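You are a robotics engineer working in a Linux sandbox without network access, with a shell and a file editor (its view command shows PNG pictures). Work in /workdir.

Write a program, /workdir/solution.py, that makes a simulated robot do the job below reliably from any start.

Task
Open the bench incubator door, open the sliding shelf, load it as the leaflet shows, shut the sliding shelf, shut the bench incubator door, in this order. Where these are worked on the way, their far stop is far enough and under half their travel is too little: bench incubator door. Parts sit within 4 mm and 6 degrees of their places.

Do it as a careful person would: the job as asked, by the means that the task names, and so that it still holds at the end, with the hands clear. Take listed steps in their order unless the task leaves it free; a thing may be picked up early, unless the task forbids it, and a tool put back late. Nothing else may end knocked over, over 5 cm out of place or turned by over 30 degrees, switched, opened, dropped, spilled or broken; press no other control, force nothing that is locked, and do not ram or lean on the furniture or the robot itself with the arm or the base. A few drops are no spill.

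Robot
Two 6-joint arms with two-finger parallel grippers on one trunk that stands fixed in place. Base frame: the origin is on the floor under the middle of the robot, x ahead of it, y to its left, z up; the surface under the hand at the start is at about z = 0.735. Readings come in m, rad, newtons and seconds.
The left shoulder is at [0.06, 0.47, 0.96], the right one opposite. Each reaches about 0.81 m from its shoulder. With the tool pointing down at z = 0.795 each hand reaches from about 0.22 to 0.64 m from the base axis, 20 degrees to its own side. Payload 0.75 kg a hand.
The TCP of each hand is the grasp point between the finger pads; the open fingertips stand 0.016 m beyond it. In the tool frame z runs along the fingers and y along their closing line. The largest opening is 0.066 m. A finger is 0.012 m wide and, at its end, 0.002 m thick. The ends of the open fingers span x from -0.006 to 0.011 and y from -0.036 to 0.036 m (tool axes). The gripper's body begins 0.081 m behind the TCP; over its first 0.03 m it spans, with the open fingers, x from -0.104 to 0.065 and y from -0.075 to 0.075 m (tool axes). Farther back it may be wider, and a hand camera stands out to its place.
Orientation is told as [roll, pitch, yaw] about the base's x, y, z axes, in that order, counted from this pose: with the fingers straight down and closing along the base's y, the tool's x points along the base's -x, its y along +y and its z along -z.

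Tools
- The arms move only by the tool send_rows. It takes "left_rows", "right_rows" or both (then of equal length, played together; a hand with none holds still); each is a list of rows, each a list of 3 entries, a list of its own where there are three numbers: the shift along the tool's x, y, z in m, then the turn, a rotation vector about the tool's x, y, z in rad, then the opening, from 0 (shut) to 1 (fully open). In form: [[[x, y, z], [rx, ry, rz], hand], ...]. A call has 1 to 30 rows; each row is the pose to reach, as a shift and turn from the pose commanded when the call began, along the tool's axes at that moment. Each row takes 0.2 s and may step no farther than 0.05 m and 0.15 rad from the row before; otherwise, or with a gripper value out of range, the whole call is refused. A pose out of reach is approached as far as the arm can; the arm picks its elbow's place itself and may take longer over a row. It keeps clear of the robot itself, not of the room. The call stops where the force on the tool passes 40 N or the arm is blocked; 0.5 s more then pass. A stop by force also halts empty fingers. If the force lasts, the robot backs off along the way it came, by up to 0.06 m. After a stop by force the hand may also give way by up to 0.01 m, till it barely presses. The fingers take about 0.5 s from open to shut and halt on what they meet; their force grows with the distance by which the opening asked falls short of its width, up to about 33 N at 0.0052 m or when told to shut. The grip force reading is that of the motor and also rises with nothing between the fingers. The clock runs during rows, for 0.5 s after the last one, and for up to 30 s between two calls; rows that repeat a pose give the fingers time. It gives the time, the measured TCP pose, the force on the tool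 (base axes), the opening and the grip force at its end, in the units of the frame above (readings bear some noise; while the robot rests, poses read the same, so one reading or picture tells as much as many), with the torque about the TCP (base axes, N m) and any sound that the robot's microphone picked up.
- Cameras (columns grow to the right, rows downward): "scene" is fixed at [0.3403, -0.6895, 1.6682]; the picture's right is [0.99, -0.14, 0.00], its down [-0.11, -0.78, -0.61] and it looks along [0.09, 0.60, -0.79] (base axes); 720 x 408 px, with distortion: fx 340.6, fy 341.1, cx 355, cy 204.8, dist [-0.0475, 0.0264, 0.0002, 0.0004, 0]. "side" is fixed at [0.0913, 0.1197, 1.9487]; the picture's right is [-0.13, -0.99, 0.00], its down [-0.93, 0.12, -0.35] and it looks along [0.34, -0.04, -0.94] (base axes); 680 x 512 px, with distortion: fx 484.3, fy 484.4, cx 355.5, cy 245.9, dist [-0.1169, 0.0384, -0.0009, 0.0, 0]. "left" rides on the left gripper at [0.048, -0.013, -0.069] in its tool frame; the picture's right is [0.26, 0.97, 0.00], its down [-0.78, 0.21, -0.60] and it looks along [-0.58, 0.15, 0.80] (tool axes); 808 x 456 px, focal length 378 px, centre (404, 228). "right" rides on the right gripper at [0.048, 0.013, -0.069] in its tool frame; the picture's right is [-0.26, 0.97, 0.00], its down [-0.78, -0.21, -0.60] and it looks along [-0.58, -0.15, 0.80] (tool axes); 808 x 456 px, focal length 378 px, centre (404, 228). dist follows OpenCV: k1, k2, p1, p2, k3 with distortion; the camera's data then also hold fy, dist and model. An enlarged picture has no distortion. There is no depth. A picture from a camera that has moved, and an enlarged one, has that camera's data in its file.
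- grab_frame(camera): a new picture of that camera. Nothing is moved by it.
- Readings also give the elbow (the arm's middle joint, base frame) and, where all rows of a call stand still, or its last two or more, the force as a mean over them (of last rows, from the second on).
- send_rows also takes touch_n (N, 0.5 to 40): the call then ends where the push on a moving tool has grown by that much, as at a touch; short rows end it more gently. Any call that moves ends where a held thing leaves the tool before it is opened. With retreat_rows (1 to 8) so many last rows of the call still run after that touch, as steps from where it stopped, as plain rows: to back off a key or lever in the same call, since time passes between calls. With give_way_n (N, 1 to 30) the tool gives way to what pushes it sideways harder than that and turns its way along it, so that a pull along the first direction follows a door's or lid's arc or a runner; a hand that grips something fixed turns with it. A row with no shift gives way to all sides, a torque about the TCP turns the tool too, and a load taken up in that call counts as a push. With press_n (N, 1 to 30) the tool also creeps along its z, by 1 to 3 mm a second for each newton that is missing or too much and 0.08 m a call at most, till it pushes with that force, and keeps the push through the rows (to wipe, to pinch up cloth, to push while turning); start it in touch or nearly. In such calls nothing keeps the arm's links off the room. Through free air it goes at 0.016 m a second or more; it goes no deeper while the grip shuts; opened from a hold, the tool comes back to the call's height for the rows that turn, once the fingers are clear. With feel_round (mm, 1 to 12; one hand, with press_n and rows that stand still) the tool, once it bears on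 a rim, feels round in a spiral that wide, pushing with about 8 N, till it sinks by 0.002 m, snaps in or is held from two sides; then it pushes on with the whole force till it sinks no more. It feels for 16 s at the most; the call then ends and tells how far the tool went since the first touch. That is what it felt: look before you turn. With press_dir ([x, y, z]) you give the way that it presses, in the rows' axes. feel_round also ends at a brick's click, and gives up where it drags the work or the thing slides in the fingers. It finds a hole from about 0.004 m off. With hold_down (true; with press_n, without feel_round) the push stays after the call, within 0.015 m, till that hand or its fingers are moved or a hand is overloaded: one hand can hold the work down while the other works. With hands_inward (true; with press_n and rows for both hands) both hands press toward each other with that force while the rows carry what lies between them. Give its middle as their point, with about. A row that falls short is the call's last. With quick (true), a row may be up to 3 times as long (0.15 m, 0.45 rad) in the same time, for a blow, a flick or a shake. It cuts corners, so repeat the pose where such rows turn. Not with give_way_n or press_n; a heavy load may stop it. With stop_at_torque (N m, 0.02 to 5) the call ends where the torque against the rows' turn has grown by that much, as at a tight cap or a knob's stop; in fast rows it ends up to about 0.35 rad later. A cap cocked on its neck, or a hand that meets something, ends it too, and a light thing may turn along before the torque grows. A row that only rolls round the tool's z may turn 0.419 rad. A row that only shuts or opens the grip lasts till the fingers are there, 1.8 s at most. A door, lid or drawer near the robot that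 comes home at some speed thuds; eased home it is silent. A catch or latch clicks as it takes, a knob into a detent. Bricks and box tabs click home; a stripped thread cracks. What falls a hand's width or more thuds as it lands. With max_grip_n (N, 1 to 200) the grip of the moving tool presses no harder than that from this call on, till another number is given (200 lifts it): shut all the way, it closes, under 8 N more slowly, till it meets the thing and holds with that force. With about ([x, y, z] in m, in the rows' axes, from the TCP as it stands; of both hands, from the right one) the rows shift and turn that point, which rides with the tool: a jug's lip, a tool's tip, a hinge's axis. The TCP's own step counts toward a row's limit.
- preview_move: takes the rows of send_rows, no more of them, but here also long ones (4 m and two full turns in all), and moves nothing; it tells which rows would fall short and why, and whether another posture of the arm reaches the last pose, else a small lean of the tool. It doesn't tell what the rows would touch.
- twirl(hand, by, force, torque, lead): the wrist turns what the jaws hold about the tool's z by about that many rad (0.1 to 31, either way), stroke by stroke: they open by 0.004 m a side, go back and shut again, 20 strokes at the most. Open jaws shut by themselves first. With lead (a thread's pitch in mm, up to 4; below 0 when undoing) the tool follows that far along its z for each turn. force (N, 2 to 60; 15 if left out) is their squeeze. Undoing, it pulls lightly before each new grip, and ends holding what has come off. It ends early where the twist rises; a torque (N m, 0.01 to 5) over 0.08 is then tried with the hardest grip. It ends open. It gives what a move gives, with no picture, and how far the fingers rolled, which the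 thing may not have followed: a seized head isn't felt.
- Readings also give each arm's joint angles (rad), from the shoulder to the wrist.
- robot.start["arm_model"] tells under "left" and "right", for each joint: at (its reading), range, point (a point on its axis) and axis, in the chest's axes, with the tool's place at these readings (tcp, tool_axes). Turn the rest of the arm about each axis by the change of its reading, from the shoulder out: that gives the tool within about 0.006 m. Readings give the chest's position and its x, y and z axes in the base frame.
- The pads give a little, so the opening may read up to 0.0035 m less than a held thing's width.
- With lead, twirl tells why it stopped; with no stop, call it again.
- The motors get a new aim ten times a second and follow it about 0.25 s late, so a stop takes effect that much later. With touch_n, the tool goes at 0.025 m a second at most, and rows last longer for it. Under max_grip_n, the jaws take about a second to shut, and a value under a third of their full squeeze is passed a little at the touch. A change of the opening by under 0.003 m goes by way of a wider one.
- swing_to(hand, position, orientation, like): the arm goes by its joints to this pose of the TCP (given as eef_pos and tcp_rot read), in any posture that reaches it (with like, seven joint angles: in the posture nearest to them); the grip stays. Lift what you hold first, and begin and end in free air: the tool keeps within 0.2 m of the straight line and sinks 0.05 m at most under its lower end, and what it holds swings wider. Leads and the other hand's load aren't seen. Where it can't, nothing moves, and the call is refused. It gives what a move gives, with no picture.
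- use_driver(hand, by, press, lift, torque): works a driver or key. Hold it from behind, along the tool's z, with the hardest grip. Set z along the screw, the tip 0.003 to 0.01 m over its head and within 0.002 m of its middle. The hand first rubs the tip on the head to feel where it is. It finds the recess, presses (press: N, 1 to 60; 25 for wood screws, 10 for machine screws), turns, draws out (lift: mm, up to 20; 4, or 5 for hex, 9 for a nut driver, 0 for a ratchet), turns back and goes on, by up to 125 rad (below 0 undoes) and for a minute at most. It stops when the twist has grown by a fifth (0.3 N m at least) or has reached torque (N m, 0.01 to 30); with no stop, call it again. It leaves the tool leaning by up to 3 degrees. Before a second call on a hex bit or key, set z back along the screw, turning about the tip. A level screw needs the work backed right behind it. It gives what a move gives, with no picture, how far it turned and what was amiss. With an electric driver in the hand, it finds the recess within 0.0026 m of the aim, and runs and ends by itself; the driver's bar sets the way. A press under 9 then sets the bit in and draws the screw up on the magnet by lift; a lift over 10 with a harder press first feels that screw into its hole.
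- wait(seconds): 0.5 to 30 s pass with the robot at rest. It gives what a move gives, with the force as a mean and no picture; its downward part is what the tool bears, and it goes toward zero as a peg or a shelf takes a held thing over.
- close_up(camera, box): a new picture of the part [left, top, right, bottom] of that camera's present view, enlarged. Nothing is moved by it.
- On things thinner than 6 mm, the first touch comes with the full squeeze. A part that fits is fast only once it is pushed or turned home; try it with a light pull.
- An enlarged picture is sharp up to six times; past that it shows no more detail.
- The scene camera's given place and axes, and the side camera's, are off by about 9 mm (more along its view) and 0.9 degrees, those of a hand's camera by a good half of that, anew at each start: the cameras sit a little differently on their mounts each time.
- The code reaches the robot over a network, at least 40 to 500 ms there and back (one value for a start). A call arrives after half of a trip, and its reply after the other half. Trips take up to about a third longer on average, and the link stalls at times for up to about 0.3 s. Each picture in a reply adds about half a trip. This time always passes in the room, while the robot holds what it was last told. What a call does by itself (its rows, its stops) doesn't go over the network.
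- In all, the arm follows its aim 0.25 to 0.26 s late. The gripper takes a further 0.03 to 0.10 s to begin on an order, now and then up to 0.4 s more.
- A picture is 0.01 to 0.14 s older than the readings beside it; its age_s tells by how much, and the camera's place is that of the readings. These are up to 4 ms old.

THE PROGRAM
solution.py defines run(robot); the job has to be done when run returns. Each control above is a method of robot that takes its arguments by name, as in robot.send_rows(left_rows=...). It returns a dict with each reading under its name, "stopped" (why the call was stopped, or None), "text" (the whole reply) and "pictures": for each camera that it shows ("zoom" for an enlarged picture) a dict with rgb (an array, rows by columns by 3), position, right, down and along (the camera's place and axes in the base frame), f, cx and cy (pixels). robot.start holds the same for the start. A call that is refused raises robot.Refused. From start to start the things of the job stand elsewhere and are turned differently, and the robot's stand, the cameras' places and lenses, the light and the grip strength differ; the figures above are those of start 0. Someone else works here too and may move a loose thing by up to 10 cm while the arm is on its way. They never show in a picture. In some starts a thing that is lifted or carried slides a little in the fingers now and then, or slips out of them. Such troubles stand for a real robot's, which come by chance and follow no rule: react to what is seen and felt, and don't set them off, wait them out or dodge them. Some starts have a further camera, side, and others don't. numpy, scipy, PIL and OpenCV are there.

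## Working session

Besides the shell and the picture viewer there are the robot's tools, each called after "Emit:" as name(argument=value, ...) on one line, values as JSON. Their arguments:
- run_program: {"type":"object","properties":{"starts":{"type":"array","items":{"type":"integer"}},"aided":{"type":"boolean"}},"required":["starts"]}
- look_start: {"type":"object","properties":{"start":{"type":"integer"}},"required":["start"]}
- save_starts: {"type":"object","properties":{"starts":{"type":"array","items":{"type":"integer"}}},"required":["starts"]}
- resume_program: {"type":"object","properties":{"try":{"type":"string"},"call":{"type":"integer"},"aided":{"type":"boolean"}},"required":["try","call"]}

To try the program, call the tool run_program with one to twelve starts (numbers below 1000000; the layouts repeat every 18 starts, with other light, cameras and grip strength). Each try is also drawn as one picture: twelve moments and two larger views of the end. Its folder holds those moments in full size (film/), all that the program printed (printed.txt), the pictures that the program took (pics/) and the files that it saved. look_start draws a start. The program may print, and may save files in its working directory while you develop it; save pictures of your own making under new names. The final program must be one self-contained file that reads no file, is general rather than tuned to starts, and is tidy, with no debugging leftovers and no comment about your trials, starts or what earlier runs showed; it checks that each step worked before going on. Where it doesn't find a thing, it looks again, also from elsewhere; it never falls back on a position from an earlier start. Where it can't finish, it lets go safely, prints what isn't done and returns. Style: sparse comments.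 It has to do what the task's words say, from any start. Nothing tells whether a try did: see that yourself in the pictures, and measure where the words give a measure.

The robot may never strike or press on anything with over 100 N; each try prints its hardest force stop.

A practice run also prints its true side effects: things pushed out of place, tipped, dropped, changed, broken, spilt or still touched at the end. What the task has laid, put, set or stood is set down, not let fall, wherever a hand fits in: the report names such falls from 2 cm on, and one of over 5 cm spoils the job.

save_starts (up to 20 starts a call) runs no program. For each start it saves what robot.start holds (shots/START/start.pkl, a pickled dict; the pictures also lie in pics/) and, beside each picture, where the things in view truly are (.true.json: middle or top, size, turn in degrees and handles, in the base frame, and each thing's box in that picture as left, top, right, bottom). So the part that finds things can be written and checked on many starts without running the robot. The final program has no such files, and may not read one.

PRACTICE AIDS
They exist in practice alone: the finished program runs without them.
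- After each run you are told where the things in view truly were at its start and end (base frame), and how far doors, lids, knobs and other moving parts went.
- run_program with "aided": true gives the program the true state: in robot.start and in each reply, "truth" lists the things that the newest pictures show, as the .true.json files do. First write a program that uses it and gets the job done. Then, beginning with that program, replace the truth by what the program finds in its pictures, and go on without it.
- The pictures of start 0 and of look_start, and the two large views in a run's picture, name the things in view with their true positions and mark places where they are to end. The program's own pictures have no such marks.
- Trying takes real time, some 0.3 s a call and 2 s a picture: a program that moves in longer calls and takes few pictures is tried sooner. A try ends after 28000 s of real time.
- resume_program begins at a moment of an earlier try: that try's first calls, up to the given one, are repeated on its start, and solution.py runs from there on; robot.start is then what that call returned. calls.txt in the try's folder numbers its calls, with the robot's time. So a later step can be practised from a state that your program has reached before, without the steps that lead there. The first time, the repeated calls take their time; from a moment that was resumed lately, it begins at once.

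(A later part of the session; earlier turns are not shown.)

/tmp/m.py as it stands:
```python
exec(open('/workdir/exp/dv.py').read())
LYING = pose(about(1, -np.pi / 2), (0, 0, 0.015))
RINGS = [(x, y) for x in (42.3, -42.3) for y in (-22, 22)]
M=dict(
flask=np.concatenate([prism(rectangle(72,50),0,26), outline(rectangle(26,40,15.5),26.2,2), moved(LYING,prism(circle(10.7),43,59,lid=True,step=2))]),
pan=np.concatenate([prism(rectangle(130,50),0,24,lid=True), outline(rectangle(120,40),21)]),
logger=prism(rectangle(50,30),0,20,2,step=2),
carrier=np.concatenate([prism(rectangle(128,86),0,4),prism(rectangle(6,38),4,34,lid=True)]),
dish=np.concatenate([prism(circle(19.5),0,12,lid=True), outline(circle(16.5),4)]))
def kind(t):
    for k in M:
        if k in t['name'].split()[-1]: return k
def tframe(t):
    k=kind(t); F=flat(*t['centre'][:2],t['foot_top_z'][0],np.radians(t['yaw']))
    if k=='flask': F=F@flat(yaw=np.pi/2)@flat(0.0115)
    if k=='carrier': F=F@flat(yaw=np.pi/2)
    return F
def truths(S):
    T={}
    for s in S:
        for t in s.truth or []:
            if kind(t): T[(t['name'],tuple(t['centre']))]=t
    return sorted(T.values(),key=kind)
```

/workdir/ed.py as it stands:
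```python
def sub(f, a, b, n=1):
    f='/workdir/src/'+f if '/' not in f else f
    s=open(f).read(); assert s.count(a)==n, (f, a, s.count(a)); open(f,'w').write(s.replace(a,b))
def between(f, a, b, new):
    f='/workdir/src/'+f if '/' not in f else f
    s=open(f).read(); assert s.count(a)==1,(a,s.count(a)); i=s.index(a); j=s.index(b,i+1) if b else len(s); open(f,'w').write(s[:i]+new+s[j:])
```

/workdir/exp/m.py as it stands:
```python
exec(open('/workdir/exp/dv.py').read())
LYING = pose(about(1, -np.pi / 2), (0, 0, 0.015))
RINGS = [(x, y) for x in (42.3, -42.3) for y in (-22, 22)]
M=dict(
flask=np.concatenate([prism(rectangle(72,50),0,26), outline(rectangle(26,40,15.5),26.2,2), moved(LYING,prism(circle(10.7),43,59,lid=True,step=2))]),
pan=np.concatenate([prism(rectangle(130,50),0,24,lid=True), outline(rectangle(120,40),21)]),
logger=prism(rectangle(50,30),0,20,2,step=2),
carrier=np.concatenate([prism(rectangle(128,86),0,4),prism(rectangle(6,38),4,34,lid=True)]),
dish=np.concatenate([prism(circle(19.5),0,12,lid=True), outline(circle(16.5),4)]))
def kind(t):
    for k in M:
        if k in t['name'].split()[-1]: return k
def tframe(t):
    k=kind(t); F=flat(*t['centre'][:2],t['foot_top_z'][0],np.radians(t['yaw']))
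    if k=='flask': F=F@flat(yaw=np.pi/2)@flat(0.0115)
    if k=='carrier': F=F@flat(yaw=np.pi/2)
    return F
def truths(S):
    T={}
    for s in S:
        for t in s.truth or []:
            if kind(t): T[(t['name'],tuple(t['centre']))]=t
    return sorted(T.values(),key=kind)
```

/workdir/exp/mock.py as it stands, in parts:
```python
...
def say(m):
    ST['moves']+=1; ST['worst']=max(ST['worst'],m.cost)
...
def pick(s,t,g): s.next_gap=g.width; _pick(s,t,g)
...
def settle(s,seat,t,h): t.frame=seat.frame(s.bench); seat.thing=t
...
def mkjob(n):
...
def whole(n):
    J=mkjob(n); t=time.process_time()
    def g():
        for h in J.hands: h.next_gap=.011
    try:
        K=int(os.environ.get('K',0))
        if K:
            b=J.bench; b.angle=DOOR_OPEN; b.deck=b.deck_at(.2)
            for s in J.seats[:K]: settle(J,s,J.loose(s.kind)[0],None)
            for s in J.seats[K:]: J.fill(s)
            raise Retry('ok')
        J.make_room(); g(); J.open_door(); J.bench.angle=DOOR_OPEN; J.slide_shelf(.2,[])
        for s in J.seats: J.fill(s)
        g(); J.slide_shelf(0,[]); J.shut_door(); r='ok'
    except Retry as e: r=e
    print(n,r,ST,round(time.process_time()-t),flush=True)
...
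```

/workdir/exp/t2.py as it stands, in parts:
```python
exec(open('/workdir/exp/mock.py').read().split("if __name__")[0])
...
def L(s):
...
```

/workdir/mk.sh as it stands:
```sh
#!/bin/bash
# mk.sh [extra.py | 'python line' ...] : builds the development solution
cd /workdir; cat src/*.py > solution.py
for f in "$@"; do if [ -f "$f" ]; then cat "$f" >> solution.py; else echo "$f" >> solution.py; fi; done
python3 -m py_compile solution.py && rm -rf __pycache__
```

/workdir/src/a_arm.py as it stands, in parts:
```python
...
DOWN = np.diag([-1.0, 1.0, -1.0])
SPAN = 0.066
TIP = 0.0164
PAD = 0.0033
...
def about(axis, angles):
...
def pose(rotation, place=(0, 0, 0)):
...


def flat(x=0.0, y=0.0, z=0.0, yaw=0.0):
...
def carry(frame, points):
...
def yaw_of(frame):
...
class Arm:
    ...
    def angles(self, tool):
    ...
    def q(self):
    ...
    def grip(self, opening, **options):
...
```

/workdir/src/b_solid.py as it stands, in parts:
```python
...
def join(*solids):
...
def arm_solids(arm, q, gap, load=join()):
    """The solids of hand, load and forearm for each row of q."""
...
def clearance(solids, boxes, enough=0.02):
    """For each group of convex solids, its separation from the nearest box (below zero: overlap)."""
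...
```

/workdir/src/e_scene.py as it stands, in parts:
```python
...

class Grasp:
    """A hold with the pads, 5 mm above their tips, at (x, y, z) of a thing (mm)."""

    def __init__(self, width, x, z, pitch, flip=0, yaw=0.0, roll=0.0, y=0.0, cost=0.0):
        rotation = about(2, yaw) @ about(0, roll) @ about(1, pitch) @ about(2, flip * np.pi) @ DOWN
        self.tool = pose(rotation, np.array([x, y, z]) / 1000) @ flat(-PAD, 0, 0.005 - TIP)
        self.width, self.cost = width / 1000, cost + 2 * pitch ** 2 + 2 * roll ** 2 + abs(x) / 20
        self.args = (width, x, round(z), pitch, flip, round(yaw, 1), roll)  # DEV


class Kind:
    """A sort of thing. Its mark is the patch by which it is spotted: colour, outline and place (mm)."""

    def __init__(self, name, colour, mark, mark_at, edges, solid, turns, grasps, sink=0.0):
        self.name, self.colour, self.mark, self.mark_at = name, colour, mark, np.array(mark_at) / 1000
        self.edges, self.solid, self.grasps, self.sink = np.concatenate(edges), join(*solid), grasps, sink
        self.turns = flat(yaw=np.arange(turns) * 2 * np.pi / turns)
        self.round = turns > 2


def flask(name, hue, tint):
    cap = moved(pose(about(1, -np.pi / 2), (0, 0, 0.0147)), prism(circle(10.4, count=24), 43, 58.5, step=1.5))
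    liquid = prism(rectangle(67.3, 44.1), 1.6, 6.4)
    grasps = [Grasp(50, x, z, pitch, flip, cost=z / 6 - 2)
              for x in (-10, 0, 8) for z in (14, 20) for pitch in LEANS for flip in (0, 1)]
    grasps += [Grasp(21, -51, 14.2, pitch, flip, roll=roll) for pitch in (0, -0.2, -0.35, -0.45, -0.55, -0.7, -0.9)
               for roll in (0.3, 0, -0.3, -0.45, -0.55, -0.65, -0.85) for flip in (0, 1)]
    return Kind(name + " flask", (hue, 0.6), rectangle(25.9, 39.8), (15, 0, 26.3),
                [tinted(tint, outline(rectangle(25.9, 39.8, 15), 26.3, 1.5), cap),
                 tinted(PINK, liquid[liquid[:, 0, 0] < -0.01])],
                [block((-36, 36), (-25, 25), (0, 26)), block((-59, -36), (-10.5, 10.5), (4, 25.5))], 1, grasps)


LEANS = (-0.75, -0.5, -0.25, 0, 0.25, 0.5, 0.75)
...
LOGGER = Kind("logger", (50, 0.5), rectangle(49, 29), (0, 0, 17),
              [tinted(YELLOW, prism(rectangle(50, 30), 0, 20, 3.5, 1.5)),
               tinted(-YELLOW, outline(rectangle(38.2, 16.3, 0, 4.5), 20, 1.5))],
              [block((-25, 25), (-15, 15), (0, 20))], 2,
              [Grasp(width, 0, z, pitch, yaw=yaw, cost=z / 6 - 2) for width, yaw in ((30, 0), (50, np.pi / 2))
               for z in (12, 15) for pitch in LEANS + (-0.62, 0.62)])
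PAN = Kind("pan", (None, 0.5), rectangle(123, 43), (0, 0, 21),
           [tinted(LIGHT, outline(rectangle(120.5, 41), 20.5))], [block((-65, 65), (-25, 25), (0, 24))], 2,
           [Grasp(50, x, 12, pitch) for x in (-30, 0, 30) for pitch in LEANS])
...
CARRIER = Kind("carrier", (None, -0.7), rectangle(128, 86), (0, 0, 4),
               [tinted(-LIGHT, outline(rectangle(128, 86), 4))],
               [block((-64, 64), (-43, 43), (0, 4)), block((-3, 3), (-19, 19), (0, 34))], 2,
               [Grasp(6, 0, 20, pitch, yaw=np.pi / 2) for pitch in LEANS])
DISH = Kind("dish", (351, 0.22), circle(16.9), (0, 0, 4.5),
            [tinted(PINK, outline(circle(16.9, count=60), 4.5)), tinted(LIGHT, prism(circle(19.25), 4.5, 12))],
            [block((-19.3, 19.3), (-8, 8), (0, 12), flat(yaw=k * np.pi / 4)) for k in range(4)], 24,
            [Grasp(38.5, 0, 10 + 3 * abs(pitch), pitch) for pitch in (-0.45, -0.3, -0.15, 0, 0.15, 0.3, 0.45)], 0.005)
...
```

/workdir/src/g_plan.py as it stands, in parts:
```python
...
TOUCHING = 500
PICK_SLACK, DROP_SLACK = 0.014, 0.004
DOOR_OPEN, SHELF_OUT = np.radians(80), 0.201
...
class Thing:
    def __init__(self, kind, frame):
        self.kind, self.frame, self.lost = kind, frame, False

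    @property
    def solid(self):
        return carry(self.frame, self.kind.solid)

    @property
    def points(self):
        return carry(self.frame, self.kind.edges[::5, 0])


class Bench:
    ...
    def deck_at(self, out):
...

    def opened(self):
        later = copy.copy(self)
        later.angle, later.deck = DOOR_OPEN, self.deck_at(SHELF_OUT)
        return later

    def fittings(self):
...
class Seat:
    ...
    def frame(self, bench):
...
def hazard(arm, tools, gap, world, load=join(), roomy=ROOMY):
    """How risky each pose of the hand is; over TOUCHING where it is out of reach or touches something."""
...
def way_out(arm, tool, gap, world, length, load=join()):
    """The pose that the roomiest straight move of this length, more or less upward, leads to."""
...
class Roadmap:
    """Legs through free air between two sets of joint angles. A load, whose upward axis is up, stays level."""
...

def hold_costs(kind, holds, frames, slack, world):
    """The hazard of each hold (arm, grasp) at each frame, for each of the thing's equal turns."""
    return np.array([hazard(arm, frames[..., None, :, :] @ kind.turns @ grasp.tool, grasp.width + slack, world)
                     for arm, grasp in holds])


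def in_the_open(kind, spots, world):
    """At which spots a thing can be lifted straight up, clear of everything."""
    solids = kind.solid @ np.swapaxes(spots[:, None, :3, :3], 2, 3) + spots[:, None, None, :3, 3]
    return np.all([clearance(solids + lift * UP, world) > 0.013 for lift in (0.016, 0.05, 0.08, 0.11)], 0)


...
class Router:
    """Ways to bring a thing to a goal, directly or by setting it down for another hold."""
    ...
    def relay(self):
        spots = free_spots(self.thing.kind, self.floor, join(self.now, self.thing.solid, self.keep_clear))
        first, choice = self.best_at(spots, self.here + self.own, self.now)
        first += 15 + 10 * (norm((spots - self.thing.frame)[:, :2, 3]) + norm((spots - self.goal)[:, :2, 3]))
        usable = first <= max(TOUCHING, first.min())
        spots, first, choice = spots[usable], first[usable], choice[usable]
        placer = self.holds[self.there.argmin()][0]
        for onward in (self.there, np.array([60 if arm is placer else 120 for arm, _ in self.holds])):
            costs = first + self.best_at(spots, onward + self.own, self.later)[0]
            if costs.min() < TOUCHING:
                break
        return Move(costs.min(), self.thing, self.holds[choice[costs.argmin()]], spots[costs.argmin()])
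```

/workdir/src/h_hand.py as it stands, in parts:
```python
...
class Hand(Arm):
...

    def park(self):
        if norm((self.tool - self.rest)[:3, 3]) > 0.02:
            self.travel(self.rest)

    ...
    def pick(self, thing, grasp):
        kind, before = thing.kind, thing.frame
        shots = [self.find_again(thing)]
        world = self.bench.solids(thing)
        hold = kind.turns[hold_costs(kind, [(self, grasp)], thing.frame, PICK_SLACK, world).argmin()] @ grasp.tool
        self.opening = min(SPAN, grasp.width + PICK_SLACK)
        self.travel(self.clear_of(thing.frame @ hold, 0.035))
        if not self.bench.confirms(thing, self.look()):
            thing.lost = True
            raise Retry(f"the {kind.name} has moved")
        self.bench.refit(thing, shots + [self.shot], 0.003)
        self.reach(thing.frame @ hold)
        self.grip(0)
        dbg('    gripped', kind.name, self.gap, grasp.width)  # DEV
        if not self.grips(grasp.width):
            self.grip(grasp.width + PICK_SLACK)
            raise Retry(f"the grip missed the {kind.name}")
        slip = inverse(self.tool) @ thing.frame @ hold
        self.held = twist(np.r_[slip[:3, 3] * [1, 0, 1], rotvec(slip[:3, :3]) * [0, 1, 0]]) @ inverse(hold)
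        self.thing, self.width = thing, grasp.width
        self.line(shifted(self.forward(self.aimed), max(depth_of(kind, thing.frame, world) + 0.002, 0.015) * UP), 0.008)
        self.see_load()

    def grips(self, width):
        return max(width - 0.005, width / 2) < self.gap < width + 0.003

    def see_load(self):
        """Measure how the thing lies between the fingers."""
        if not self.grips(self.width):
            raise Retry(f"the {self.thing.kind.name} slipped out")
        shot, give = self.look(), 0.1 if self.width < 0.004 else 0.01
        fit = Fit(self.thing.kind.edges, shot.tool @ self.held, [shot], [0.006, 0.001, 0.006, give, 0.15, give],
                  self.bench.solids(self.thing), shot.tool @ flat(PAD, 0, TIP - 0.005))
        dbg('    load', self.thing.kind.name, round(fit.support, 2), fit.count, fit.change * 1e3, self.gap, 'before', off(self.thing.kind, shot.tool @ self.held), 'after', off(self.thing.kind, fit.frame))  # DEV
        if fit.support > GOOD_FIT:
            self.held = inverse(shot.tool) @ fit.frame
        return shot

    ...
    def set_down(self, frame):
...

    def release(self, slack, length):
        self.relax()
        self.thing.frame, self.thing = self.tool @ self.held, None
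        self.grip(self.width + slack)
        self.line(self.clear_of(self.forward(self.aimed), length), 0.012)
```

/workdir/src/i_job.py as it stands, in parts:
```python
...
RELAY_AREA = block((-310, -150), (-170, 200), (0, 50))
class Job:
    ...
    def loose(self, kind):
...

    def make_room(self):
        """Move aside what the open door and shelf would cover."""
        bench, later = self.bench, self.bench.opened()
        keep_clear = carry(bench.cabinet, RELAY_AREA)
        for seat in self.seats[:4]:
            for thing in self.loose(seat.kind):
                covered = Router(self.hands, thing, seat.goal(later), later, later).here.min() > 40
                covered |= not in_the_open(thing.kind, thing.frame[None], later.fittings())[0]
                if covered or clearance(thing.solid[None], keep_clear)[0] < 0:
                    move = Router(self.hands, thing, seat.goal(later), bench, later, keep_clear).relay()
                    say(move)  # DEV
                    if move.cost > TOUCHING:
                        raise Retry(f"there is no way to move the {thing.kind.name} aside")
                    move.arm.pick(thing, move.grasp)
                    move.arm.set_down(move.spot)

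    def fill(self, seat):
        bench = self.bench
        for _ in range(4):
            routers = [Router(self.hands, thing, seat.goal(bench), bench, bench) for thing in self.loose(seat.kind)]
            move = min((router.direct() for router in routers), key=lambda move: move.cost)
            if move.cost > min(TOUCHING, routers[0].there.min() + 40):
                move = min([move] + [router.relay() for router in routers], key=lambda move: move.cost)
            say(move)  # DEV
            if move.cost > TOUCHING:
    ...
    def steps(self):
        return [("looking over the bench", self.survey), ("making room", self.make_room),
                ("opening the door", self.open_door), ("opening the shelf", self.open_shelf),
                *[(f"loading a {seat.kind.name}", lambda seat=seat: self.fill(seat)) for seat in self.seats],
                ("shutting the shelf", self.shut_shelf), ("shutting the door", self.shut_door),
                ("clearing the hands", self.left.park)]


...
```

```bash
cd /workdir; cat > exp/t4.py <<'E'
exec(open('/workdir/exp/mock.py').read().split("if __name__")[0])
for n in (0,2):
    J=mkjob(n); b=J.bench; b.angle=DOOR_OPEN; b.deck=b.deck_at(.2)
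    for K in range(13):
        s=J.seats[K]
        if K>=10:
            t=J.loose(s.kind)[0]; R=Router(J.hands,t,s.frame(b),b,b); print(n,K,t.frame[:3,3],yaw_of(t.frame))
            hs=[hold_costs(t.kind,R.holds,t.frame,sl,R.now).min(1) for sl in (.014,.007)]
            for arm in J.hands:
              for k in [k for k in np.argsort(R.there) if R.holds[k][0] is arm][:4 if K==10 else 2]:
                a,g=R.holds[k]; q=a.angles(s.frame(b)@g.tool); c=clearance(arm_solids(a,q[None],g.width+.004).reshape(-1,1,8,3),R.later)*1e3
                print('  ',a.name,g.args,round(R.there[k]),[round(h[k]) for h in hs],c.round(0))
        settle(J,s,J.loose(s.kind)[0],None)
E
OMP_NUM_THREADS=1 python3 exp/t4.py
```

```text
0 10 [0.34 0.37 0.76] -0.15707963267948966
   left (21, -51, 14, -0.55, 0, 0.0, -0.55) 70 [536, 527] [ 1.  9.  5. 20.  4. 20. 20. 20. 20. 20. 20. 20.]
   left (21, -51, 14, -0.45, 0, 0.0, -0.55) 70 [526, 517] [ 1.  5.  4. 20.  8. 20. 20. 20. 20. 20. 20. 20.]
   left (21, -51, 14, -0.45, 1, 0.0, -0.55) 87 [2179, 2170] [ 4. 20.  1.  4.  5. 20. 20.  4. 20. 20. 20. 20.]
   left (21, -51, 14, -0.55, 1, 0.0, -0.55) 91 [3299, 3290] [ 5. 20.  1.  8.  1. 20. 16.  6. 20. 20. 20. 20.]
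   right (21, -51, 14, -0.45, 0, 0.0, -0.55) 47 [5000, 5000] [ 1.  5.  4. 20.  8. 20. 20. 20. 20. 20. 20. 20.]
   right (21, -51, 14, -0.55, 0, 0.0, -0.55) 49 [5000, 5000] [ 1.  9.  5. 20.  4. 20. 20. 20. 20. 20. 20. 20.]
   right (21, -51, 14, -0.45, 1, 0.0, -0.55) 53 [5000, 5000] [ 4. 20.  1.  4.  5. 20. 20. 20. 20. 20. 20. 20.]
   right (21, -51, 14, -0.55, 1, 0.0, -0.55) 67 [5000, 5000] [ 5. 20.  1.  8.  1. 20. 16. 20. 20. 20. 20. 20.]
0 11 [0.47 0.45 0.76] -0.05235987755982996
   left (21, -51, 14, -0.35, 0, 0.0, -0.3) 16 [18, 16] [ 4. 20.  5. 14. 12. 20. 20. 20. 20. 20. 20. 20.]
   left (21, -51, 14, -0.35, 1, 0.0, -0.3) 17 [18, 16] [ 4. 14.  5. 20.  9. 20. 17. 20. 20. 20. 20. 20.]
   right (21, -51, 14, -0.35, 0, 0.0, -0.3) 16 [5000, 5000] [ 4. 20.  5. 14. 12. 20. 20. 20. 20. 20. 20. 20.]
   right (21, -51, 14, -0.35, 1, 0.0, -0.3) 17 [5000, 5000] [ 4. 14.  5. 20.  9. 20. 17. 20. 20. 20. 20. 20.]
0 12 [0.46 0.36 0.76] 0.12217304763960303
   left (21, -51, 14, -0.35, 1, 0.0, -0.3) 9 [5000, 5000] [ 9. 14.  5. 20. 20. 20. 17. 20. 20. 20. 20. 20.]
   left (21, -51, 14, -0.2, 0, 0.0, -0.3) 9 [20, 18] [ 5. 20.  7. 18. 20. 20. 20. 20. 20. 20. 20. 20.]
   right (21, -51, 14, -0.35, 1, 0.0, -0.3) 9 [5000, 5000] [ 9. 14.  5. 20. 20. 20. 17. 20. 20. 20. 20. 20.]
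   right (21, -51, 14, -0.2, 0, 0.0, -0.3) 9 [5000, 5000] [ 5. 20.  7. 18. 20. 20. 20. 20. 20. 20. 20. 20.]
2 10 [0.35 0.32 0.76] 0.03490658503988664
   left (21, -51, 14, -0.45, 0, 0.0, -0.55) 55 [526, 517] [ 1.  5.  4. 20.  8. 20. 20. 20. 20. 20. 20. 20.]
   left (21, -51, 14, -0.55, 0, 0.0, -0.55) 57 [5000, 5000] [ 1.  9.  5. 20.  4. 20. 20. 20. 20. 20. 20. 20.]
   left (21, -51, 14, -0.45, 1, 0.0, -0.55) 72 [2179, 2170] [ 4. 20.  1.  4.  5. 20. 20.  4. 20. 20. 20. 20.]
   left (21, -51, 14, -0.55, 1, 0.0, -0.55) 78 [5000, 5000] [ 5. 20.  1.  8.  1. 20. 16.  6. 20. 20. 20. 20.]
   right (21, -51, 14, -0.45, 0, 0.0, -0.55) 45 [5000, 5000] [ 1.  5.  4. 20.  8. 20. 20. 20. 20. 20. 20. 20.]
   right (21, -51, 14, -0.55, 0, 0.0, -0.55) 49 [5000, 5000] [ 1.  9.  5. 20.  4. 20. 20. 20. 20. 20. 20. 20.]
   right (21, -51, 14, -0.45, 1, 0.0, -0.55) 52 [5000, 5000] [ 4. 20.  1.  4.  5. 20. 20. 20. 20. 20. 20. 20.]
   right (21, -51, 14, -0.55, 1, 0.0, -0.55) 67 [5000, 5000] [ 5. 20.  1.  8.  1. 20. 16. 20. 20. 20. 20. 20.]
2 11 [0.46 0.39 0.76] -0.05235987755982996
   left (21, -51, 14, -0.35, 0, 0.0, -0.3) 16 [24, 21] [ 4. 20.  5. 14. 12. 20. 20. 20. 20. 20. 20. 20.]
   left (21, -51, 14, -0.35, 1, 0.0, -0.3) 17 [24, 21] [ 4. 14.  5. 20.  9. 20. 17. 20. 20. 20. 20. 20.]
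   right (21, -51, 14, -0.35, 0, 0.0, -0.3) 16 [5000, 5000] [ 4. 20.  5. 14. 12. 20. 20. 20. 20. 20. 20. 20.]
   right (21, -51, 14, -0.35, 1, 0.0, -0.3) 17 [5000, 5000] [ 4. 14.  5. 20.  9. 20. 17. 20. 20. 20. 20. 20.]
2 12 [0.46 0.32 0.76] 0.06981317007977306
   left (21, -51, 14, -0.35, 1, 0.0, -0.3) 9 [5000, 5000] [ 9. 14.  5. 20. 20. 20. 17. 20. 20. 20. 20. 20.]
   left (21, -51, 14, -0.2, 0, 0.0, -0.3) 9 [20, 18] [ 5. 20.  7. 18. 20. 20. 20. 20. 20. 20. 20. 20.]
   right (50, 8, 20, 0.25, 1, 0.0, 0.0) 2 [5000, 5000] [ 7. 13. 14. 20. 20. 20. 20.  9. 20. 20. 20. 20.]
   right (50, 0, 20, 0.25, 1, 0.0, 0.0) 4 [5000, 5000] [ 6. 12. 14. 20. 20. 20. 20. 17. 20. 20. 20. 20.]
```

```bash
cd /workdir; grep -n "PICK_SLACK\|DROP_SLACK\|self.width" src/*.py
```

```text
src/e_scene.py:52:        self.width, self.cost = width / 1000, cost + 2 * pitch ** 2 + 2 * roll ** 2 + abs(x) / 20
src/g_plan.py:7:PICK_SLACK, DROP_SLACK = 0.014, 0.004
src/g_plan.py:259:        self.here = hold_costs(thing.kind, self.holds, thing.frame, PICK_SLACK, self.now).min(1)
src/g_plan.py:260:        self.there = 2 * hold_costs(thing.kind, self.holds, goal, DROP_SLACK, self.later).min(1)
src/g_plan.py:269:        totals = hold_costs(self.thing.kind, [self.holds[k] for k in order], spots, PICK_SLACK, world).min(2)
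src/h_hand.py:16:        self.bench = self.other = self.thing = self.held = self.width = None
src/h_hand.py:30:        gap, up, pace = (self.width, self.held[:3, 2], 0.03) if self.thing else (self.opening, None, 0.04)
src/h_hand.py:36:        gap = self.width if self.thing else self.opening
src/h_hand.py:78:        hold = kind.turns[hold_costs(kind, [(self, grasp)], thing.frame, PICK_SLACK, world).argmin()] @ grasp.tool
src/h_hand.py:79:        self.opening = min(SPAN, grasp.width + PICK_SLACK)
src/h_hand.py:89:            self.grip(grasp.width + PICK_SLACK)
src/h_hand.py:93:        self.thing, self.width = thing, grasp.width
src/h_hand.py:102:        if not self.grips(self.width):
src/h_hand.py:104:        shot, give = self.look(), 0.1 if self.width < 0.004 else 0.01
src/h_hand.py:115:        return frames[hazard(self, frames @ inverse(self.held), self.width + DROP_SLACK, world).argmin()]
src/h_hand.py:128:        if hazard(self, tool, self.width, self.bench.solids(self.thing)) > TOUCHING:
src/h_hand.py:145:        self.release(PICK_SLACK, 0.035)
src/h_hand.py:162:                    return self.release(DROP_SLACK, 0.03 + depth)
src/h_hand.py:169:        self.grip(self.width + slack)
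```

```bash
cd /workdir; python3 - <<'E'
from ed import *
between('e_scene.py','class Grasp:','class Kind','''class Grasp:
    """A hold with the pads, bite above their tips, at (x, y, z) of a thing (mm)."""

    def __init__(self, width, x, z, pitch, flip=0, yaw=0.0, roll=0.0, y=0.0, bite=5, slack=14, cost=0.0):
        rotation = about(2, yaw) @ about(0, roll) @ about(1, pitch) @ about(2, flip * np.pi) @ DOWN
        self.pads = np.array([PAD, 0, TIP - bite / 1000])
        self.tool = pose(rotation, np.array([x, y, z]) / 1000) @ flat(*-self.pads)
        self.width, self.ajar, self.wide = np.array([width, width + 4, width + slack]) / 1000
        self.cost = cost + 2 * pitch ** 2 + 2 * roll ** 2 + abs(x) / 20
        self.args = (width, x, round(z), pitch, flip, round(yaw, 1), roll)  # DEV

    def holds(self, gap):
        return max(self.width - 0.005, self.width / 2) < gap < self.width + 0.003


''')
sub('e_scene.py','''    grasps += [Grasp(21, -51, 14.2, pitch, flip, roll=roll) for pitch in (0, -0.2, -0.35, -0.45, -0.55, -0.7, -0.9)
               for roll in (0.3, 0, -0.3, -0.45, -0.55, -0.65, -0.85) for flip in (0, 1)]''','''    grasps += [Grasp(21, -51, 14.7, pitch, flip, roll=roll, bite=4.5, slack=8) for flip in (0, 1)
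               for pitch in (0, -0.2, -0.35, -0.45, -0.55, -0.7) for roll in (0, -0.3, -0.45, -0.55, -0.65)]''')
sub('e_scene.py','''[Grasp(6, 0, 20, pitch, yaw=np.pi / 2) for pitch in LEANS])''','''[Grasp(6, 0, 20, pitch, yaw=np.pi / 2) for pitch in LEANS]
               + [Grasp(38, 0, 20, pitch, cost=25) for pitch in LEANS])''')
sub('g_plan.py','PICK_SLACK, DROP_SLACK = 0.014, 0.004\n','')
between('g_plan.py','def hold_costs','def in_the_open','''def hold_costs(kind, holds, frames, world, seated=False):
    """The hazard of each hold (arm, grasp) at each frame, for each of the thing's equal turns."""
    frames = frames[..., None, :, :] @ kind.turns
    return np.array([hazard(arm, frames @ grasp.tool, grasp.ajar if seated else grasp.wide, world)
                     for arm, grasp in holds])


''')
sub('g_plan.py','thing.frame, PICK_SLACK, self.now)','thing.frame, self.now)')
sub('g_plan.py','goal, DROP_SLACK, self.later)','goal, self.later, True)')
sub('g_plan.py','spots, PICK_SLACK, world)','spots, world)')
sub('g_plan.py','np.array([60 if arm is placer else 120 for arm, _ in self.holds])','self.there.min() + np.array([80 if arm is placer else 160 for arm, _ in self.holds])')
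sub('h_hand.py','self.held = self.width = None','self.held = self.grasp = None')
sub('h_hand.py','''        gap, up, pace = (self.width, self.held[:3, 2], 0.03) if self.thing else (self.opening, None, 0.04)
        for leg in Roadmap(self, [self.aimed, self.angles(tool)], gap,''','''        up, pace = (self.held[:3, 2], 0.03) if self.thing else (None, 0.04)
        for leg in Roadmap(self, [self.aimed, self.angles(tool)], self.width,''')
sub('h_hand.py','''        gap = self.width if self.thing else self.opening
        return way_out(self, tool, gap,''','''        return way_out(self, tool, self.width,''')
sub('h_hand.py','''    def park(self):''','''    @property
    def width(self):
        return self.grasp.width if self.thing else self.opening

    def park(self):''')
sub('h_hand.py','thing.frame, PICK_SLACK, world)','thing.frame, world)')
sub('h_hand.py','min(SPAN, grasp.width + PICK_SLACK)','grasp.wide')
sub('h_hand.py','self.grip(grasp.width + PICK_SLACK)','self.grip(grasp.wide)')
sub('h_hand.py','self.grips(grasp.width)','grasp.holds(self.gap)')
sub('h_hand.py','self.thing, self.width = thing, grasp.width','self.thing, self.grasp = thing, grasp')
between('h_hand.py','    def grips','    def see_load','')
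sub('h_hand.py','self.grips(self.width)','self.grasp.holds(self.gap)')
sub('h_hand.py','flat(PAD, 0, TIP - 0.005))','flat(*self.grasp.pads))')
sub('h_hand.py','self.width + DROP_SLACK, world','self.grasp.ajar, world')
sub('h_hand.py','self.release(PICK_SLACK, 0.035)','self.release(self.grasp.wide, 0.035)')
sub('h_hand.py','self.release(DROP_SLACK,','self.release(self.grasp.ajar,')
sub('h_hand.py','def release(self, slack, length)','def release(self, opening, length)')
sub('h_hand.py','self.grip(self.width + slack)','self.grip(opening)')
between('i_job.py','    def make_room','    def fill','''    def make_room(self):
        """Move aside what the open door and shelf would cover, unless that is easier once the door is open."""
        bench, later = self.bench, self.bench.opened(SHELF_OUT)
        keep_clear = carry(bench.cabinet, RELAY_AREA)
        for thing in [thing for kind in (DISH, LOGGER, CARRIER, PAN) for thing in self.loose(kind)]:
            goal = next(seat for seat in self.seats if seat.kind is thing.kind).goal(later)
            if (Router(self.hands, thing, goal, later, later).here.min() < 40
                    and in_the_open(thing.kind, thing.frame[None], join(later.fittings(), keep_clear))[0]):
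                continue
            move, put_off = (Router(self.hands, thing, goal, now, later, keep_clear).relay()
                             for now in (bench, bench.opened(0)))
            if move.cost < min(TOUCHING, put_off.cost + 20):
                say(move)  # DEV
                move.arm.pick(thing, move.grasp)
                move.arm.set_down(move.spot)

''')
sub('g_plan.py','def opened(self):','def opened(self, out):')
sub('g_plan.py','self.deck_at(SHELF_OUT)','self.deck_at(out)')
sub('i_job.py','''("opening the door", self.open_door), ("opening''','''("opening the door", self.open_door), ("making room", self.make_room), ("opening''')
sub('/workdir/exp/mock.py','J.bench.angle=DOOR_OPEN; J.slide','J.bench.angle=DOOR_OPEN; J.make_room(); g(); J.slide')
E
export OMP_NUM_THREADS=1; (V=1 python3 exp/t2.py 6 8 > /tmp/m4.txt 2>&1 &  (V=1 python3 exp/t2.py 17 5) > /tmp/m2.txt 2>&1; wait); cat /tmp/m4.txt /tmp/m2.txt | grep -v "search 0.0[12]"| sed 's/np.float64//; s/array//'
```

```text
4s dish left 47 (38.5, 0, 11, 0.45, 0, 0.0, 0.0) [ 0.37 -0.07] (([0.42, 0.2 ]), (0.0))
7s pan right 192 (50, 0, 12, 0, 0, 0.0, 0.0) [ 0.46 -0.17] (([ 0.46, -0.25]), (0.39))
11s dish left 45 (38.5, 0, 10, 0, 0, 0.0, 0.0) [0.42 0.2 ] (([0.44, 0.55]), (0.0))
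14s carrier left 28 (6, 0, 20, -0.5, 0, 1.6, 0.0) [0.46 0.06] (([0.34, 0.58]), (0.0))
17s pan right 36 (50, 0, 12, 0, 0, 0.0, 0.0) [ 0.46 -0.25] (([0.28, 0.03]), (1.57))
19s pan left 9 (50, 0, 12, 0, 0, 0.0, 0.0) [0.28 0.03] None
22s logger right 127 (30, 0, 15, 0, 0, 0, 0.0) [ 0.36 -0.31] (([0.28, 0.  ]), (1.57))
24s logger left 53 (30, 0, 15, 0, 0, 0, 0.0) [0.28 0.  ] (([0.28, 0.15]), (0.0))
25s logger left 33 (50, 0, 15, -0.75, 0, 1.6, 0.0) [0.28 0.15] None
26s carrier left 0 (6, 0, 20, -0.25, 0, 1.6, 0.0) [0.34 0.58] None
28s dish left 22 (38.5, 0, 10, 0.15, 0, 0.0, 0.0) [0.44 0.55] None
31s dish right 80 (38.5, 0, 10, 0, 0, 0.0, 0.0) [ 0.54 -0.28] (([0.28, 0.  ]), (0.0))
33s dish left 45 (38.5, 0, 10, 0.15, 0, 0.0, 0.0) [0.28 0.  ] None
34s dish right 51 (38.5, 0, 11, -0.45, 0, 0.0, 0.0) [ 0.3 -0.4] None
37s dish right 67 (38.5, 0, 11, -0.45, 0, 0.0, 0.0) [ 0.59 -0.17] (([0.23, 0.03]), (0.0))
41s dish left 20 (38.5, 0, 10, 0, 0, 0.0, 0.0) [0.23 0.03] None
42s orange flask left 4 (50, 0, 20, 0, 1, 0.0, 0.0) [0.32 0.29] None
43s orange flask left 2 (50, 0, 20, -0.25, 1, 0.0, 0.0) [0.49 0.29] None
44s orange flask left 1 (50, 0, 20, 0, 0, 0.0, 0.0) [0.34 0.45] None
51s blue flask left 81 (21, -51, 15, -0.45, 0, 0.0, -0.55) [0.46 0.45] None
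54s blue flask left 38 (21, -51, 15, -0.35, 0, 0.0, -0.45) [0.34 0.37] None
55s blue flask left 14 (21, -51, 15, 0, 0, 0.0, -0.3) [0.46 0.37] None
6 ok {'rows': 5663, 'pics': 115, 'moves': 22, 'worst': (192.0482072122177), 'margin': 0.015} 57
3s dish left 41 (38.5, 0, 10, 0, 0, 0.0, 0.0) [0.36 0.1 ] (([0.4, 0.2]), (0.0))
8s dish left 47 (38.5, 0, 10, 0, 0, 0.0, 0.0) [0.35 0.01] (([0.42, 0.55]), (0.0))
10s carrier right 63 (6, 0, 20, 0, 0, 1.6, 0.0) [ 0.41 -0.12] (([ 0.34, -0.22]), (0.0))
14s dish left 46 (38.5, 0, 10, 0, 0, 0.0, 0.0) [0.4 0.2] (([0.46, 0.6 ]), (0.0))
16s pan left 51 (50, -30, 12, -0.25, 0, 0.0, 0.0) [0.47 0.03] (([0.32, 0.6 ]), (2.75))
19s pan left 11 (50, 30, 12, 0, 0, 0.0, 0.0) [0.32 0.6 ] None
22s logger right 127 (30, 0, 15, 0, 0, 0, 0.0) [ 0.39 -0.32] (([0.28, 0.  ]), (1.57))
24s logger left 52 (30, 0, 15, 0, 0, 0, 0.0) [0.28 0.  ] (([0.38, 0.6 ]), (1.57))
26s logger left 26 (50, 0, 15, 0.75, 0, 1.6, 0.0) [0.38 0.6 ] None
29s carrier right 20 (6, 0, 20, 0, 0, 1.6, 0.0) [ 0.34 -0.22] (([0.26, 0.03]), (1.57))
31s carrier left 0 (6, 0, 20, 0, 0, 1.6, 0.0) [0.26 0.03] None
33s dish left 22 (38.5, 0, 10, 0.15, 0, 0.0, 0.0) [0.42 0.55] None
34s dish left 40 (38.5, 0, 10, 0.15, 0, 0.0, 0.0) [0.46 0.6 ] None
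36s dish right 51 (38.5, 0, 11, -0.45, 0, 0.0, 0.0) [ 0.52 -0.26] None
41s dish right 54 (38.5, 0, 10, 0, 0, 0.0, 0.0) [ 0.44 -0.25] (([0.26, 0.03]), (0.0))
43s dish left 20 (38.5, 0, 10, 0, 0, 0.0, 0.0) [0.26 0.03] None
45s orange flask left 4 (50, 0, 20, 0, 1, 0.0, 0.0) [0.34 0.29] None
46s orange flask left 3 (50, 0, 20, 0, 1, 0.0, 0.0) [0.45 0.3 ] None
47s orange flask left 1 (50, 0, 20, 0, 0, 0.0, 0.0) [0.35 0.45] None
53s blue flask left 81 (21, -51, 15, -0.45, 0, 0.0, -0.55) [0.46 0.45] None
55s blue flask left 22 (21, -51, 15, -0.35, 0, 0.0, -0.3) [0.3  0.37] None
57s blue flask left 14 (21, -51, 15, 0, 0, 0.0, -0.3) [0.46 0.37] None
17 ok {'rows': 5533, 'pics': 115, 'moves': 22, 'worst': (127.00999777780436), 'margin': 0.015} 58
```

```bash
cd /workdir; python3 - <<'E'
from ed import *
sub('i_job.py','keep_clear = carry(bench.cabinet, RELAY_AREA)','keep_clear = join(later.fittings(), carry(bench.cabinet, RELAY_AREA))')
sub('i_job.py','join(later.fittings(), keep_clear))[0]','keep_clear)[0]')
E
./mk.sh
```

```text
(no output)
```

Emit:
run_program(starts=[4,6,17,0], aided=true)

```text
start 4: the program ran to its end; ended at 401 s after 172 calls; force stops 1, the hardest at 40 N; side effects: bi door is still touched; bi shelf is still touched; picture: runs/018_start4/film.png
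truly, at the start (base frame, m): bench incubator door middle [0.498, 0.061, 0.871], turned to 0.0 degrees (shut 0.0, open 150.0); sliding shelf middle [0.628, 0.047, 0.824], slid to 0.0 (shut 0.0, open 0.235); orange-capped flask middle [0.328, 0.451, 0.772], turned -90.0 degrees; blue-capped flask middle [0.324, 0.371, 0.772], turned -94.0 degrees; orange-capped flask middle [0.324, 0.285, 0.772], turned -88.0 degrees; blue-capped flask middle [0.452, 0.455, 0.772], turned -92.0 degrees; blue-capped flask middle [0.45, 0.372, 0.772], turned 99.0 degrees; orange-capped flask middle [0.449, 0.295, 0.772], turned -93.0 degrees; dish carrier middle [0.505, -0.228, 0.752], turned 42.0 degrees; small culture dish middle [0.352, -0.025, 0.741], turned -68.0 degrees; small culture dish middle [0.411, -0.348, 0.741], turned -27.0 degrees; small culture dish middle [0.288, -0.282, 0.741], turned -40.0 degrees; small culture dish middle [0.486, -0.395, 0.741], turned 15.0 degrees; wick pan middle [0.383, 0.086, 0.747], turned -58.0 degrees; temperature logger middle [0.329, -0.396, 0.745], turned -68.0 degrees
truly, at the end (base frame, m): bench incubator door middle [0.326, -0.098, 0.871], turned to 80.6 degrees (shut 0.0, open 150.0); sliding shelf middle [0.414, 0.047, 0.824], slid to 0.2135 (shut 0.0, open 0.235); deck of the sliding shelf top [0.418, 0.05, 0.823], turned -90.0 degrees; orange-capped flask middle [0.328, 0.451, 0.772], turned -90.0 degrees; blue-capped flask middle [0.324, 0.371, 0.772], turned -94.0 degrees; orange-capped flask middle [0.324, 0.285, 0.772], turned -88.0 degrees; blue-capped flask middle [0.452, 0.455, 0.772], turned -92.0 degrees; blue-capped flask middle [0.45, 0.372, 0.772], turned 99.0 degrees; orange-capped flask middle [0.449, 0.295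, 0.772], turned -93.0 degrees; dish carrier middle [0.505, -0.228, 0.752], turned 42.0 degrees; small culture dish middle [0.41, 0.551, 0.741], turned 52.0 degrees; small culture dish middle [0.411, -0.348, 0.741], turned -27.0 degrees; small culture dish middle [0.288, -0.282, 0.741], turned -40.0 degrees; small culture dish middle [0.486, -0.395, 0.741], turned 15.0 degrees; wick pan middle [0.365, 0.6, 0.747], turned 22.0 degrees; temperature logger middle [0.329, -0.396, 0.745], turned -68.0 degrees
truly, parts that move: bench incubator door turns from 0 (shut) to 150 (open) degrees: 0 at the start, 0 to 80.6 on the way, 80.6 at the end; sliding shelf slides from 0 (shut) to 235 (open) mm: 0 at the start, 0 to 213.5 on the way, 213.5 at the end; light switch rocker turns from -7 (shut) to 7 (open) degrees: 7 at the start, 7 to 7 on the way, 7 at the end
CRASH

start 6: the program ran to its end; ended at 150 s after 80 calls; force stops 0; side effects: none; picture: runs/018_start6/film.png
truly, at the start (base frame, m): bench incubator door middle [0.498, 0.061, 0.871], turned to 0.0 degrees (shut 0.0, open 150.0); sliding shelf middle [0.628, 0.047, 0.824], slid to 0.0 (shut 0.0, open 0.235); orange-capped flask middle [0.327, 0.449, 0.772], turned -93.0 degrees; blue-capped flask middle [0.324, 0.371, 0.772], turned -94.0 degrees; orange-capped flask middle [0.304, 0.294, 0.772], turned -102.0 degrees; blue-capped flask middle [0.446, 0.451, 0.772], turned -93.0 degrees; blue-capped flask middle [0.452, 0.369, 0.772], turned -86.0 degrees; orange-capped flask middle [0.48, 0.296, 0.772], turned -95.0 degrees; dish carrier middle [0.463, 0.064, 0.752], turned -71.0 degrees; small culture dish middle [0.368, -0.074, 0.741], turned -3.0 degrees; small culture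 dish middle [0.541, -0.282, 0.741], turned 65.0 degrees; small culture dish middle [0.593, -0.17, 0.741], turned -50.0 degrees; small culture dish middle [0.298, -0.4, 0.741], turned -136.0 degrees; wick pan middle [0.459, -0.166, 0.747], turned -171.0 degrees; temperature logger middle [0.363, -0.307, 0.745], turned -48.0 degrees; leaflet middle [0.707, 0.473, 0.868], turned -82.0 degrees
truly, at the end (base frame, m): bench incubator door middle [0.498, 0.061, 0.871], turned to 0.0 degrees (shut 0.0, open 150.0); sliding shelf middle [0.628, 0.047, 0.824], slid to 0.0 (shut 0.0, open 0.235); orange-capped flask middle [0.327, 0.449, 0.772], turned -93.0 degrees; blue-capped flask middle [0.324, 0.371, 0.772], turned -94.0 degrees; orange-capped flask middle [0.304, 0.294, 0.772], turned -102.0 degrees; blue-capped flask middle [0.446, 0.451, 0.772], turned -93.0 degrees; blue-capped flask middle [0.452, 0.369, 0.772], turned -86.0 degrees; orange-capped flask middle [0.48, 0.296, 0.772], turned -95.0 degrees; dish carrier middle [0.463, 0.064, 0.752], turned -71.0 degrees; small culture dish middle [0.368, -0.074, 0.741], turned -3.0 degrees; small culture dish middle [0.541, -0.282, 0.741], turned 65.0 degrees; small culture dish middle [0.593, -0.17, 0.741], turned -50.0 degrees; small culture dish middle [0.298, -0.4, 0.741], turned -136.0 degrees; wick pan middle [0.459, -0.166, 0.747], turned -171.0 degrees; temperature logger middle [0.363, -0.307, 0.745], turned -48.0 degrees
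truly, parts that move: bench incubator door turns from 0 (shut) to 150 (open) degrees: 0 at the start, 0 to 0 on the way, 0 at the end; sliding shelf slides from 0 (shut) to 235 (open) mm: 0 at the start, 0 to 0 on the way, 0 at the end
CRASH

start 17: the program ran to its end; ended at 165 s after 80 calls; force stops 0; side effects: none; picture: runs/018_start17/film.png
truly, at the start (base frame, m): bench incubator door middle [0.498, 0.061, 0.871], turned to 0.0 degrees (shut 0.0, open 150.0); sliding shelf middle [0.628, 0.047, 0.824], slid to 0.0 (shut 0.0, open 0.235); deck of the sliding shelf top [0.632, 0.05, 0.823], turned -90.0 degrees; orange-capped flask middle [0.338, 0.448, 0.772], turned -90.0 degrees; blue-capped flask middle [0.31, 0.366, 0.772], turned 94.0 degrees; orange-capped flask middle [0.324, 0.285, 0.772], turned -88.0 degrees; blue-capped flask middle [0.452, 0.455, 0.772], turned -92.0 degrees; blue-capped flask middle [0.451, 0.375, 0.772], turned -93.0 degrees; orange-capped flask middle [0.442, 0.304, 0.772], turned -86.0 degrees; dish carrier middle [0.414, -0.124, 0.752], turned -111.0 degrees; small culture dish middle [0.36, 0.1, 0.741], turned 8.0 degrees; small culture dish middle [0.516, -0.258, 0.741], turned -76.0 degrees; small culture dish middle [0.441, -0.247, 0.741], turned -126.0 degrees; small culture dish middle [0.353, 0.014, 0.741], turned -44.0 degrees; wick pan middle [0.468, 0.029, 0.747], turned 124.0 degrees; temperature logger middle [0.394, -0.323, 0.745], turned 8.0 degrees
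truly, at the end (base frame, m): bench incubator door middle [0.498, 0.061, 0.871], turned to 0.0 degrees (shut 0.0, open 150.0); sliding shelf middle [0.628, 0.047, 0.824], slid to 0.0 (shut 0.0, open 0.235); deck of the sliding shelf top [0.632, 0.05, 0.823], turned -90.0 degrees; orange-capped flask middle [0.338, 0.448, 0.772], turned -90.0 degrees; blue-capped flask middle [0.31, 0.366, 0.772], turned 94.0 degrees; orange-capped flask middle [0.324, 0.285, 0.772], turned -88.0 degrees; blue-capped flask middle [0.452, 0.455, 0.772], turned -92.0 degrees; blue-capped flask middle [0.451, 0.375, 0.772], turned -93.0 degrees; orange-capped flask middle [0.442, 0.304, 0.772], turned -86.0 degrees; dish carrier middle [0.414, -0.124, 0.752], turned -111.0 degrees; small culture dish middle [0.36, 0.1, 0.741], turned 8.0 degrees; small culture dish middle [0.516, -0.258, 0.741], turned -76.0 degrees; small culture dish middle [0.441, -0.247, 0.741], turned -126.0 degrees; small culture dish middle [0.353, 0.014, 0.741], turned -44.0 degrees; wick pan middle [0.468, 0.029, 0.747], turned 124.0 degrees; temperature logger middle [0.394, -0.323, 0.745], turned 8.0 degrees
truly, parts that move: bench incubator door turns from 0 (shut) to 150 (open) degrees: 0 at the start, 0 to 0 on the way, 0 at the end; sliding shelf slides from 0 (shut) to 235 (open) mm: 0 at the start, 0 to 0 on the way, 0 at the end
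CRASH

start 0: the program ran to its end; ended at 156 s after 80 calls; force stops 0; side effects: none; picture: runs/018_start0/film.png
truly, at the start (base frame, m): bench incubator door middle [0.498, 0.061, 0.871], turned to 0.0 degrees (shut 0.0, open 150.0); sliding shelf middle [0.628, 0.047, 0.824], slid to 0.0 (shut 0.0, open 0.235); orange-capped flask middle [0.323, 0.455, 0.772], turned -87.0 degrees; blue-capped flask middle [0.328, 0.37, 0.772], turned -99.0 degrees; orange-capped flask middle [0.32, 0.29, 0.772], turned -87.0 degrees; blue-capped flask middle [0.456, 0.45, 0.772], turned -93.0 degrees; blue-capped flask middle [0.45, 0.359, 0.772], turned -83.0 degrees; orange-capped flask middle [0.451, 0.285, 0.772], turned -90.0 degrees; dish carrier middle [0.42, 0.028, 0.752], turned -25.0 degrees; small culture dish middle [0.272, -0.085, 0.741], turned 65.0 degrees; small culture dish middle [0.38, -0.363, 0.741], turned 80.0 degrees; small culture dish middle [0.301, 0.07, 0.741], turned 87.0 degrees; small culture dish middle [0.276, -0.324, 0.741], turned 25.0 degrees; wick pan middle [0.494, -0.253, 0.747], turned -172.0 degrees; temperature logger middle [0.423, -0.456, 0.745], turned -116.0 degrees
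truly, at the end (base frame, m): bench incubator door middle [0.498, 0.061, 0.871], turned to 0.0 degrees (shut 0.0, open 150.0); sliding shelf middle [0.628, 0.047, 0.824], slid to 0.0 (shut 0.0, open 0.235); orange-capped flask middle [0.323, 0.455, 0.772], turned -87.0 degrees; blue-capped flask middle [0.328, 0.37, 0.772], turned -99.0 degrees; orange-capped flask middle [0.32, 0.29, 0.772], turned -87.0 degrees; blue-capped flask middle [0.456, 0.45, 0.772], turned -93.0 degrees; blue-capped flask middle [0.45, 0.359, 0.772], turned -83.0 degrees; orange-capped flask middle [0.451, 0.285, 0.772], turned -90.0 degrees; dish carrier middle [0.42, 0.028, 0.752], turned -25.0 degrees; small culture dish middle [0.272, -0.085, 0.741], turned 65.0 degrees; small culture dish middle [0.38, -0.363, 0.741], turned 80.0 degrees; small culture dish middle [0.301, 0.07, 0.741], turned 87.0 degrees; small culture dish middle [0.276, -0.324, 0.741], turned 25.0 degrees; wick pan middle [0.494, -0.253, 0.747], turned -172.0 degrees; temperature logger middle [0.423, -0.456, 0.745], turned -116.0 degrees; light switch rocker middle [0.45, 0.695, 1.193], turned to 7.0 degrees (shut -7.0, open 7.0)
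truly, parts that move: bench incubator door turns from 0 (shut) to 150 (open) degrees: 0 at the start, 0 to 0 on the way, 0 at the end; sliding shelf slides from 0 (shut) to 235 (open) mm: 0 at the start, 0 to 0 on the way, 0 at the end; light switch rocker turns from -7 (shut) to 7 (open) degrees: 7 at the start, 7 to 7 on the way, 7 at the end
CRASH
```

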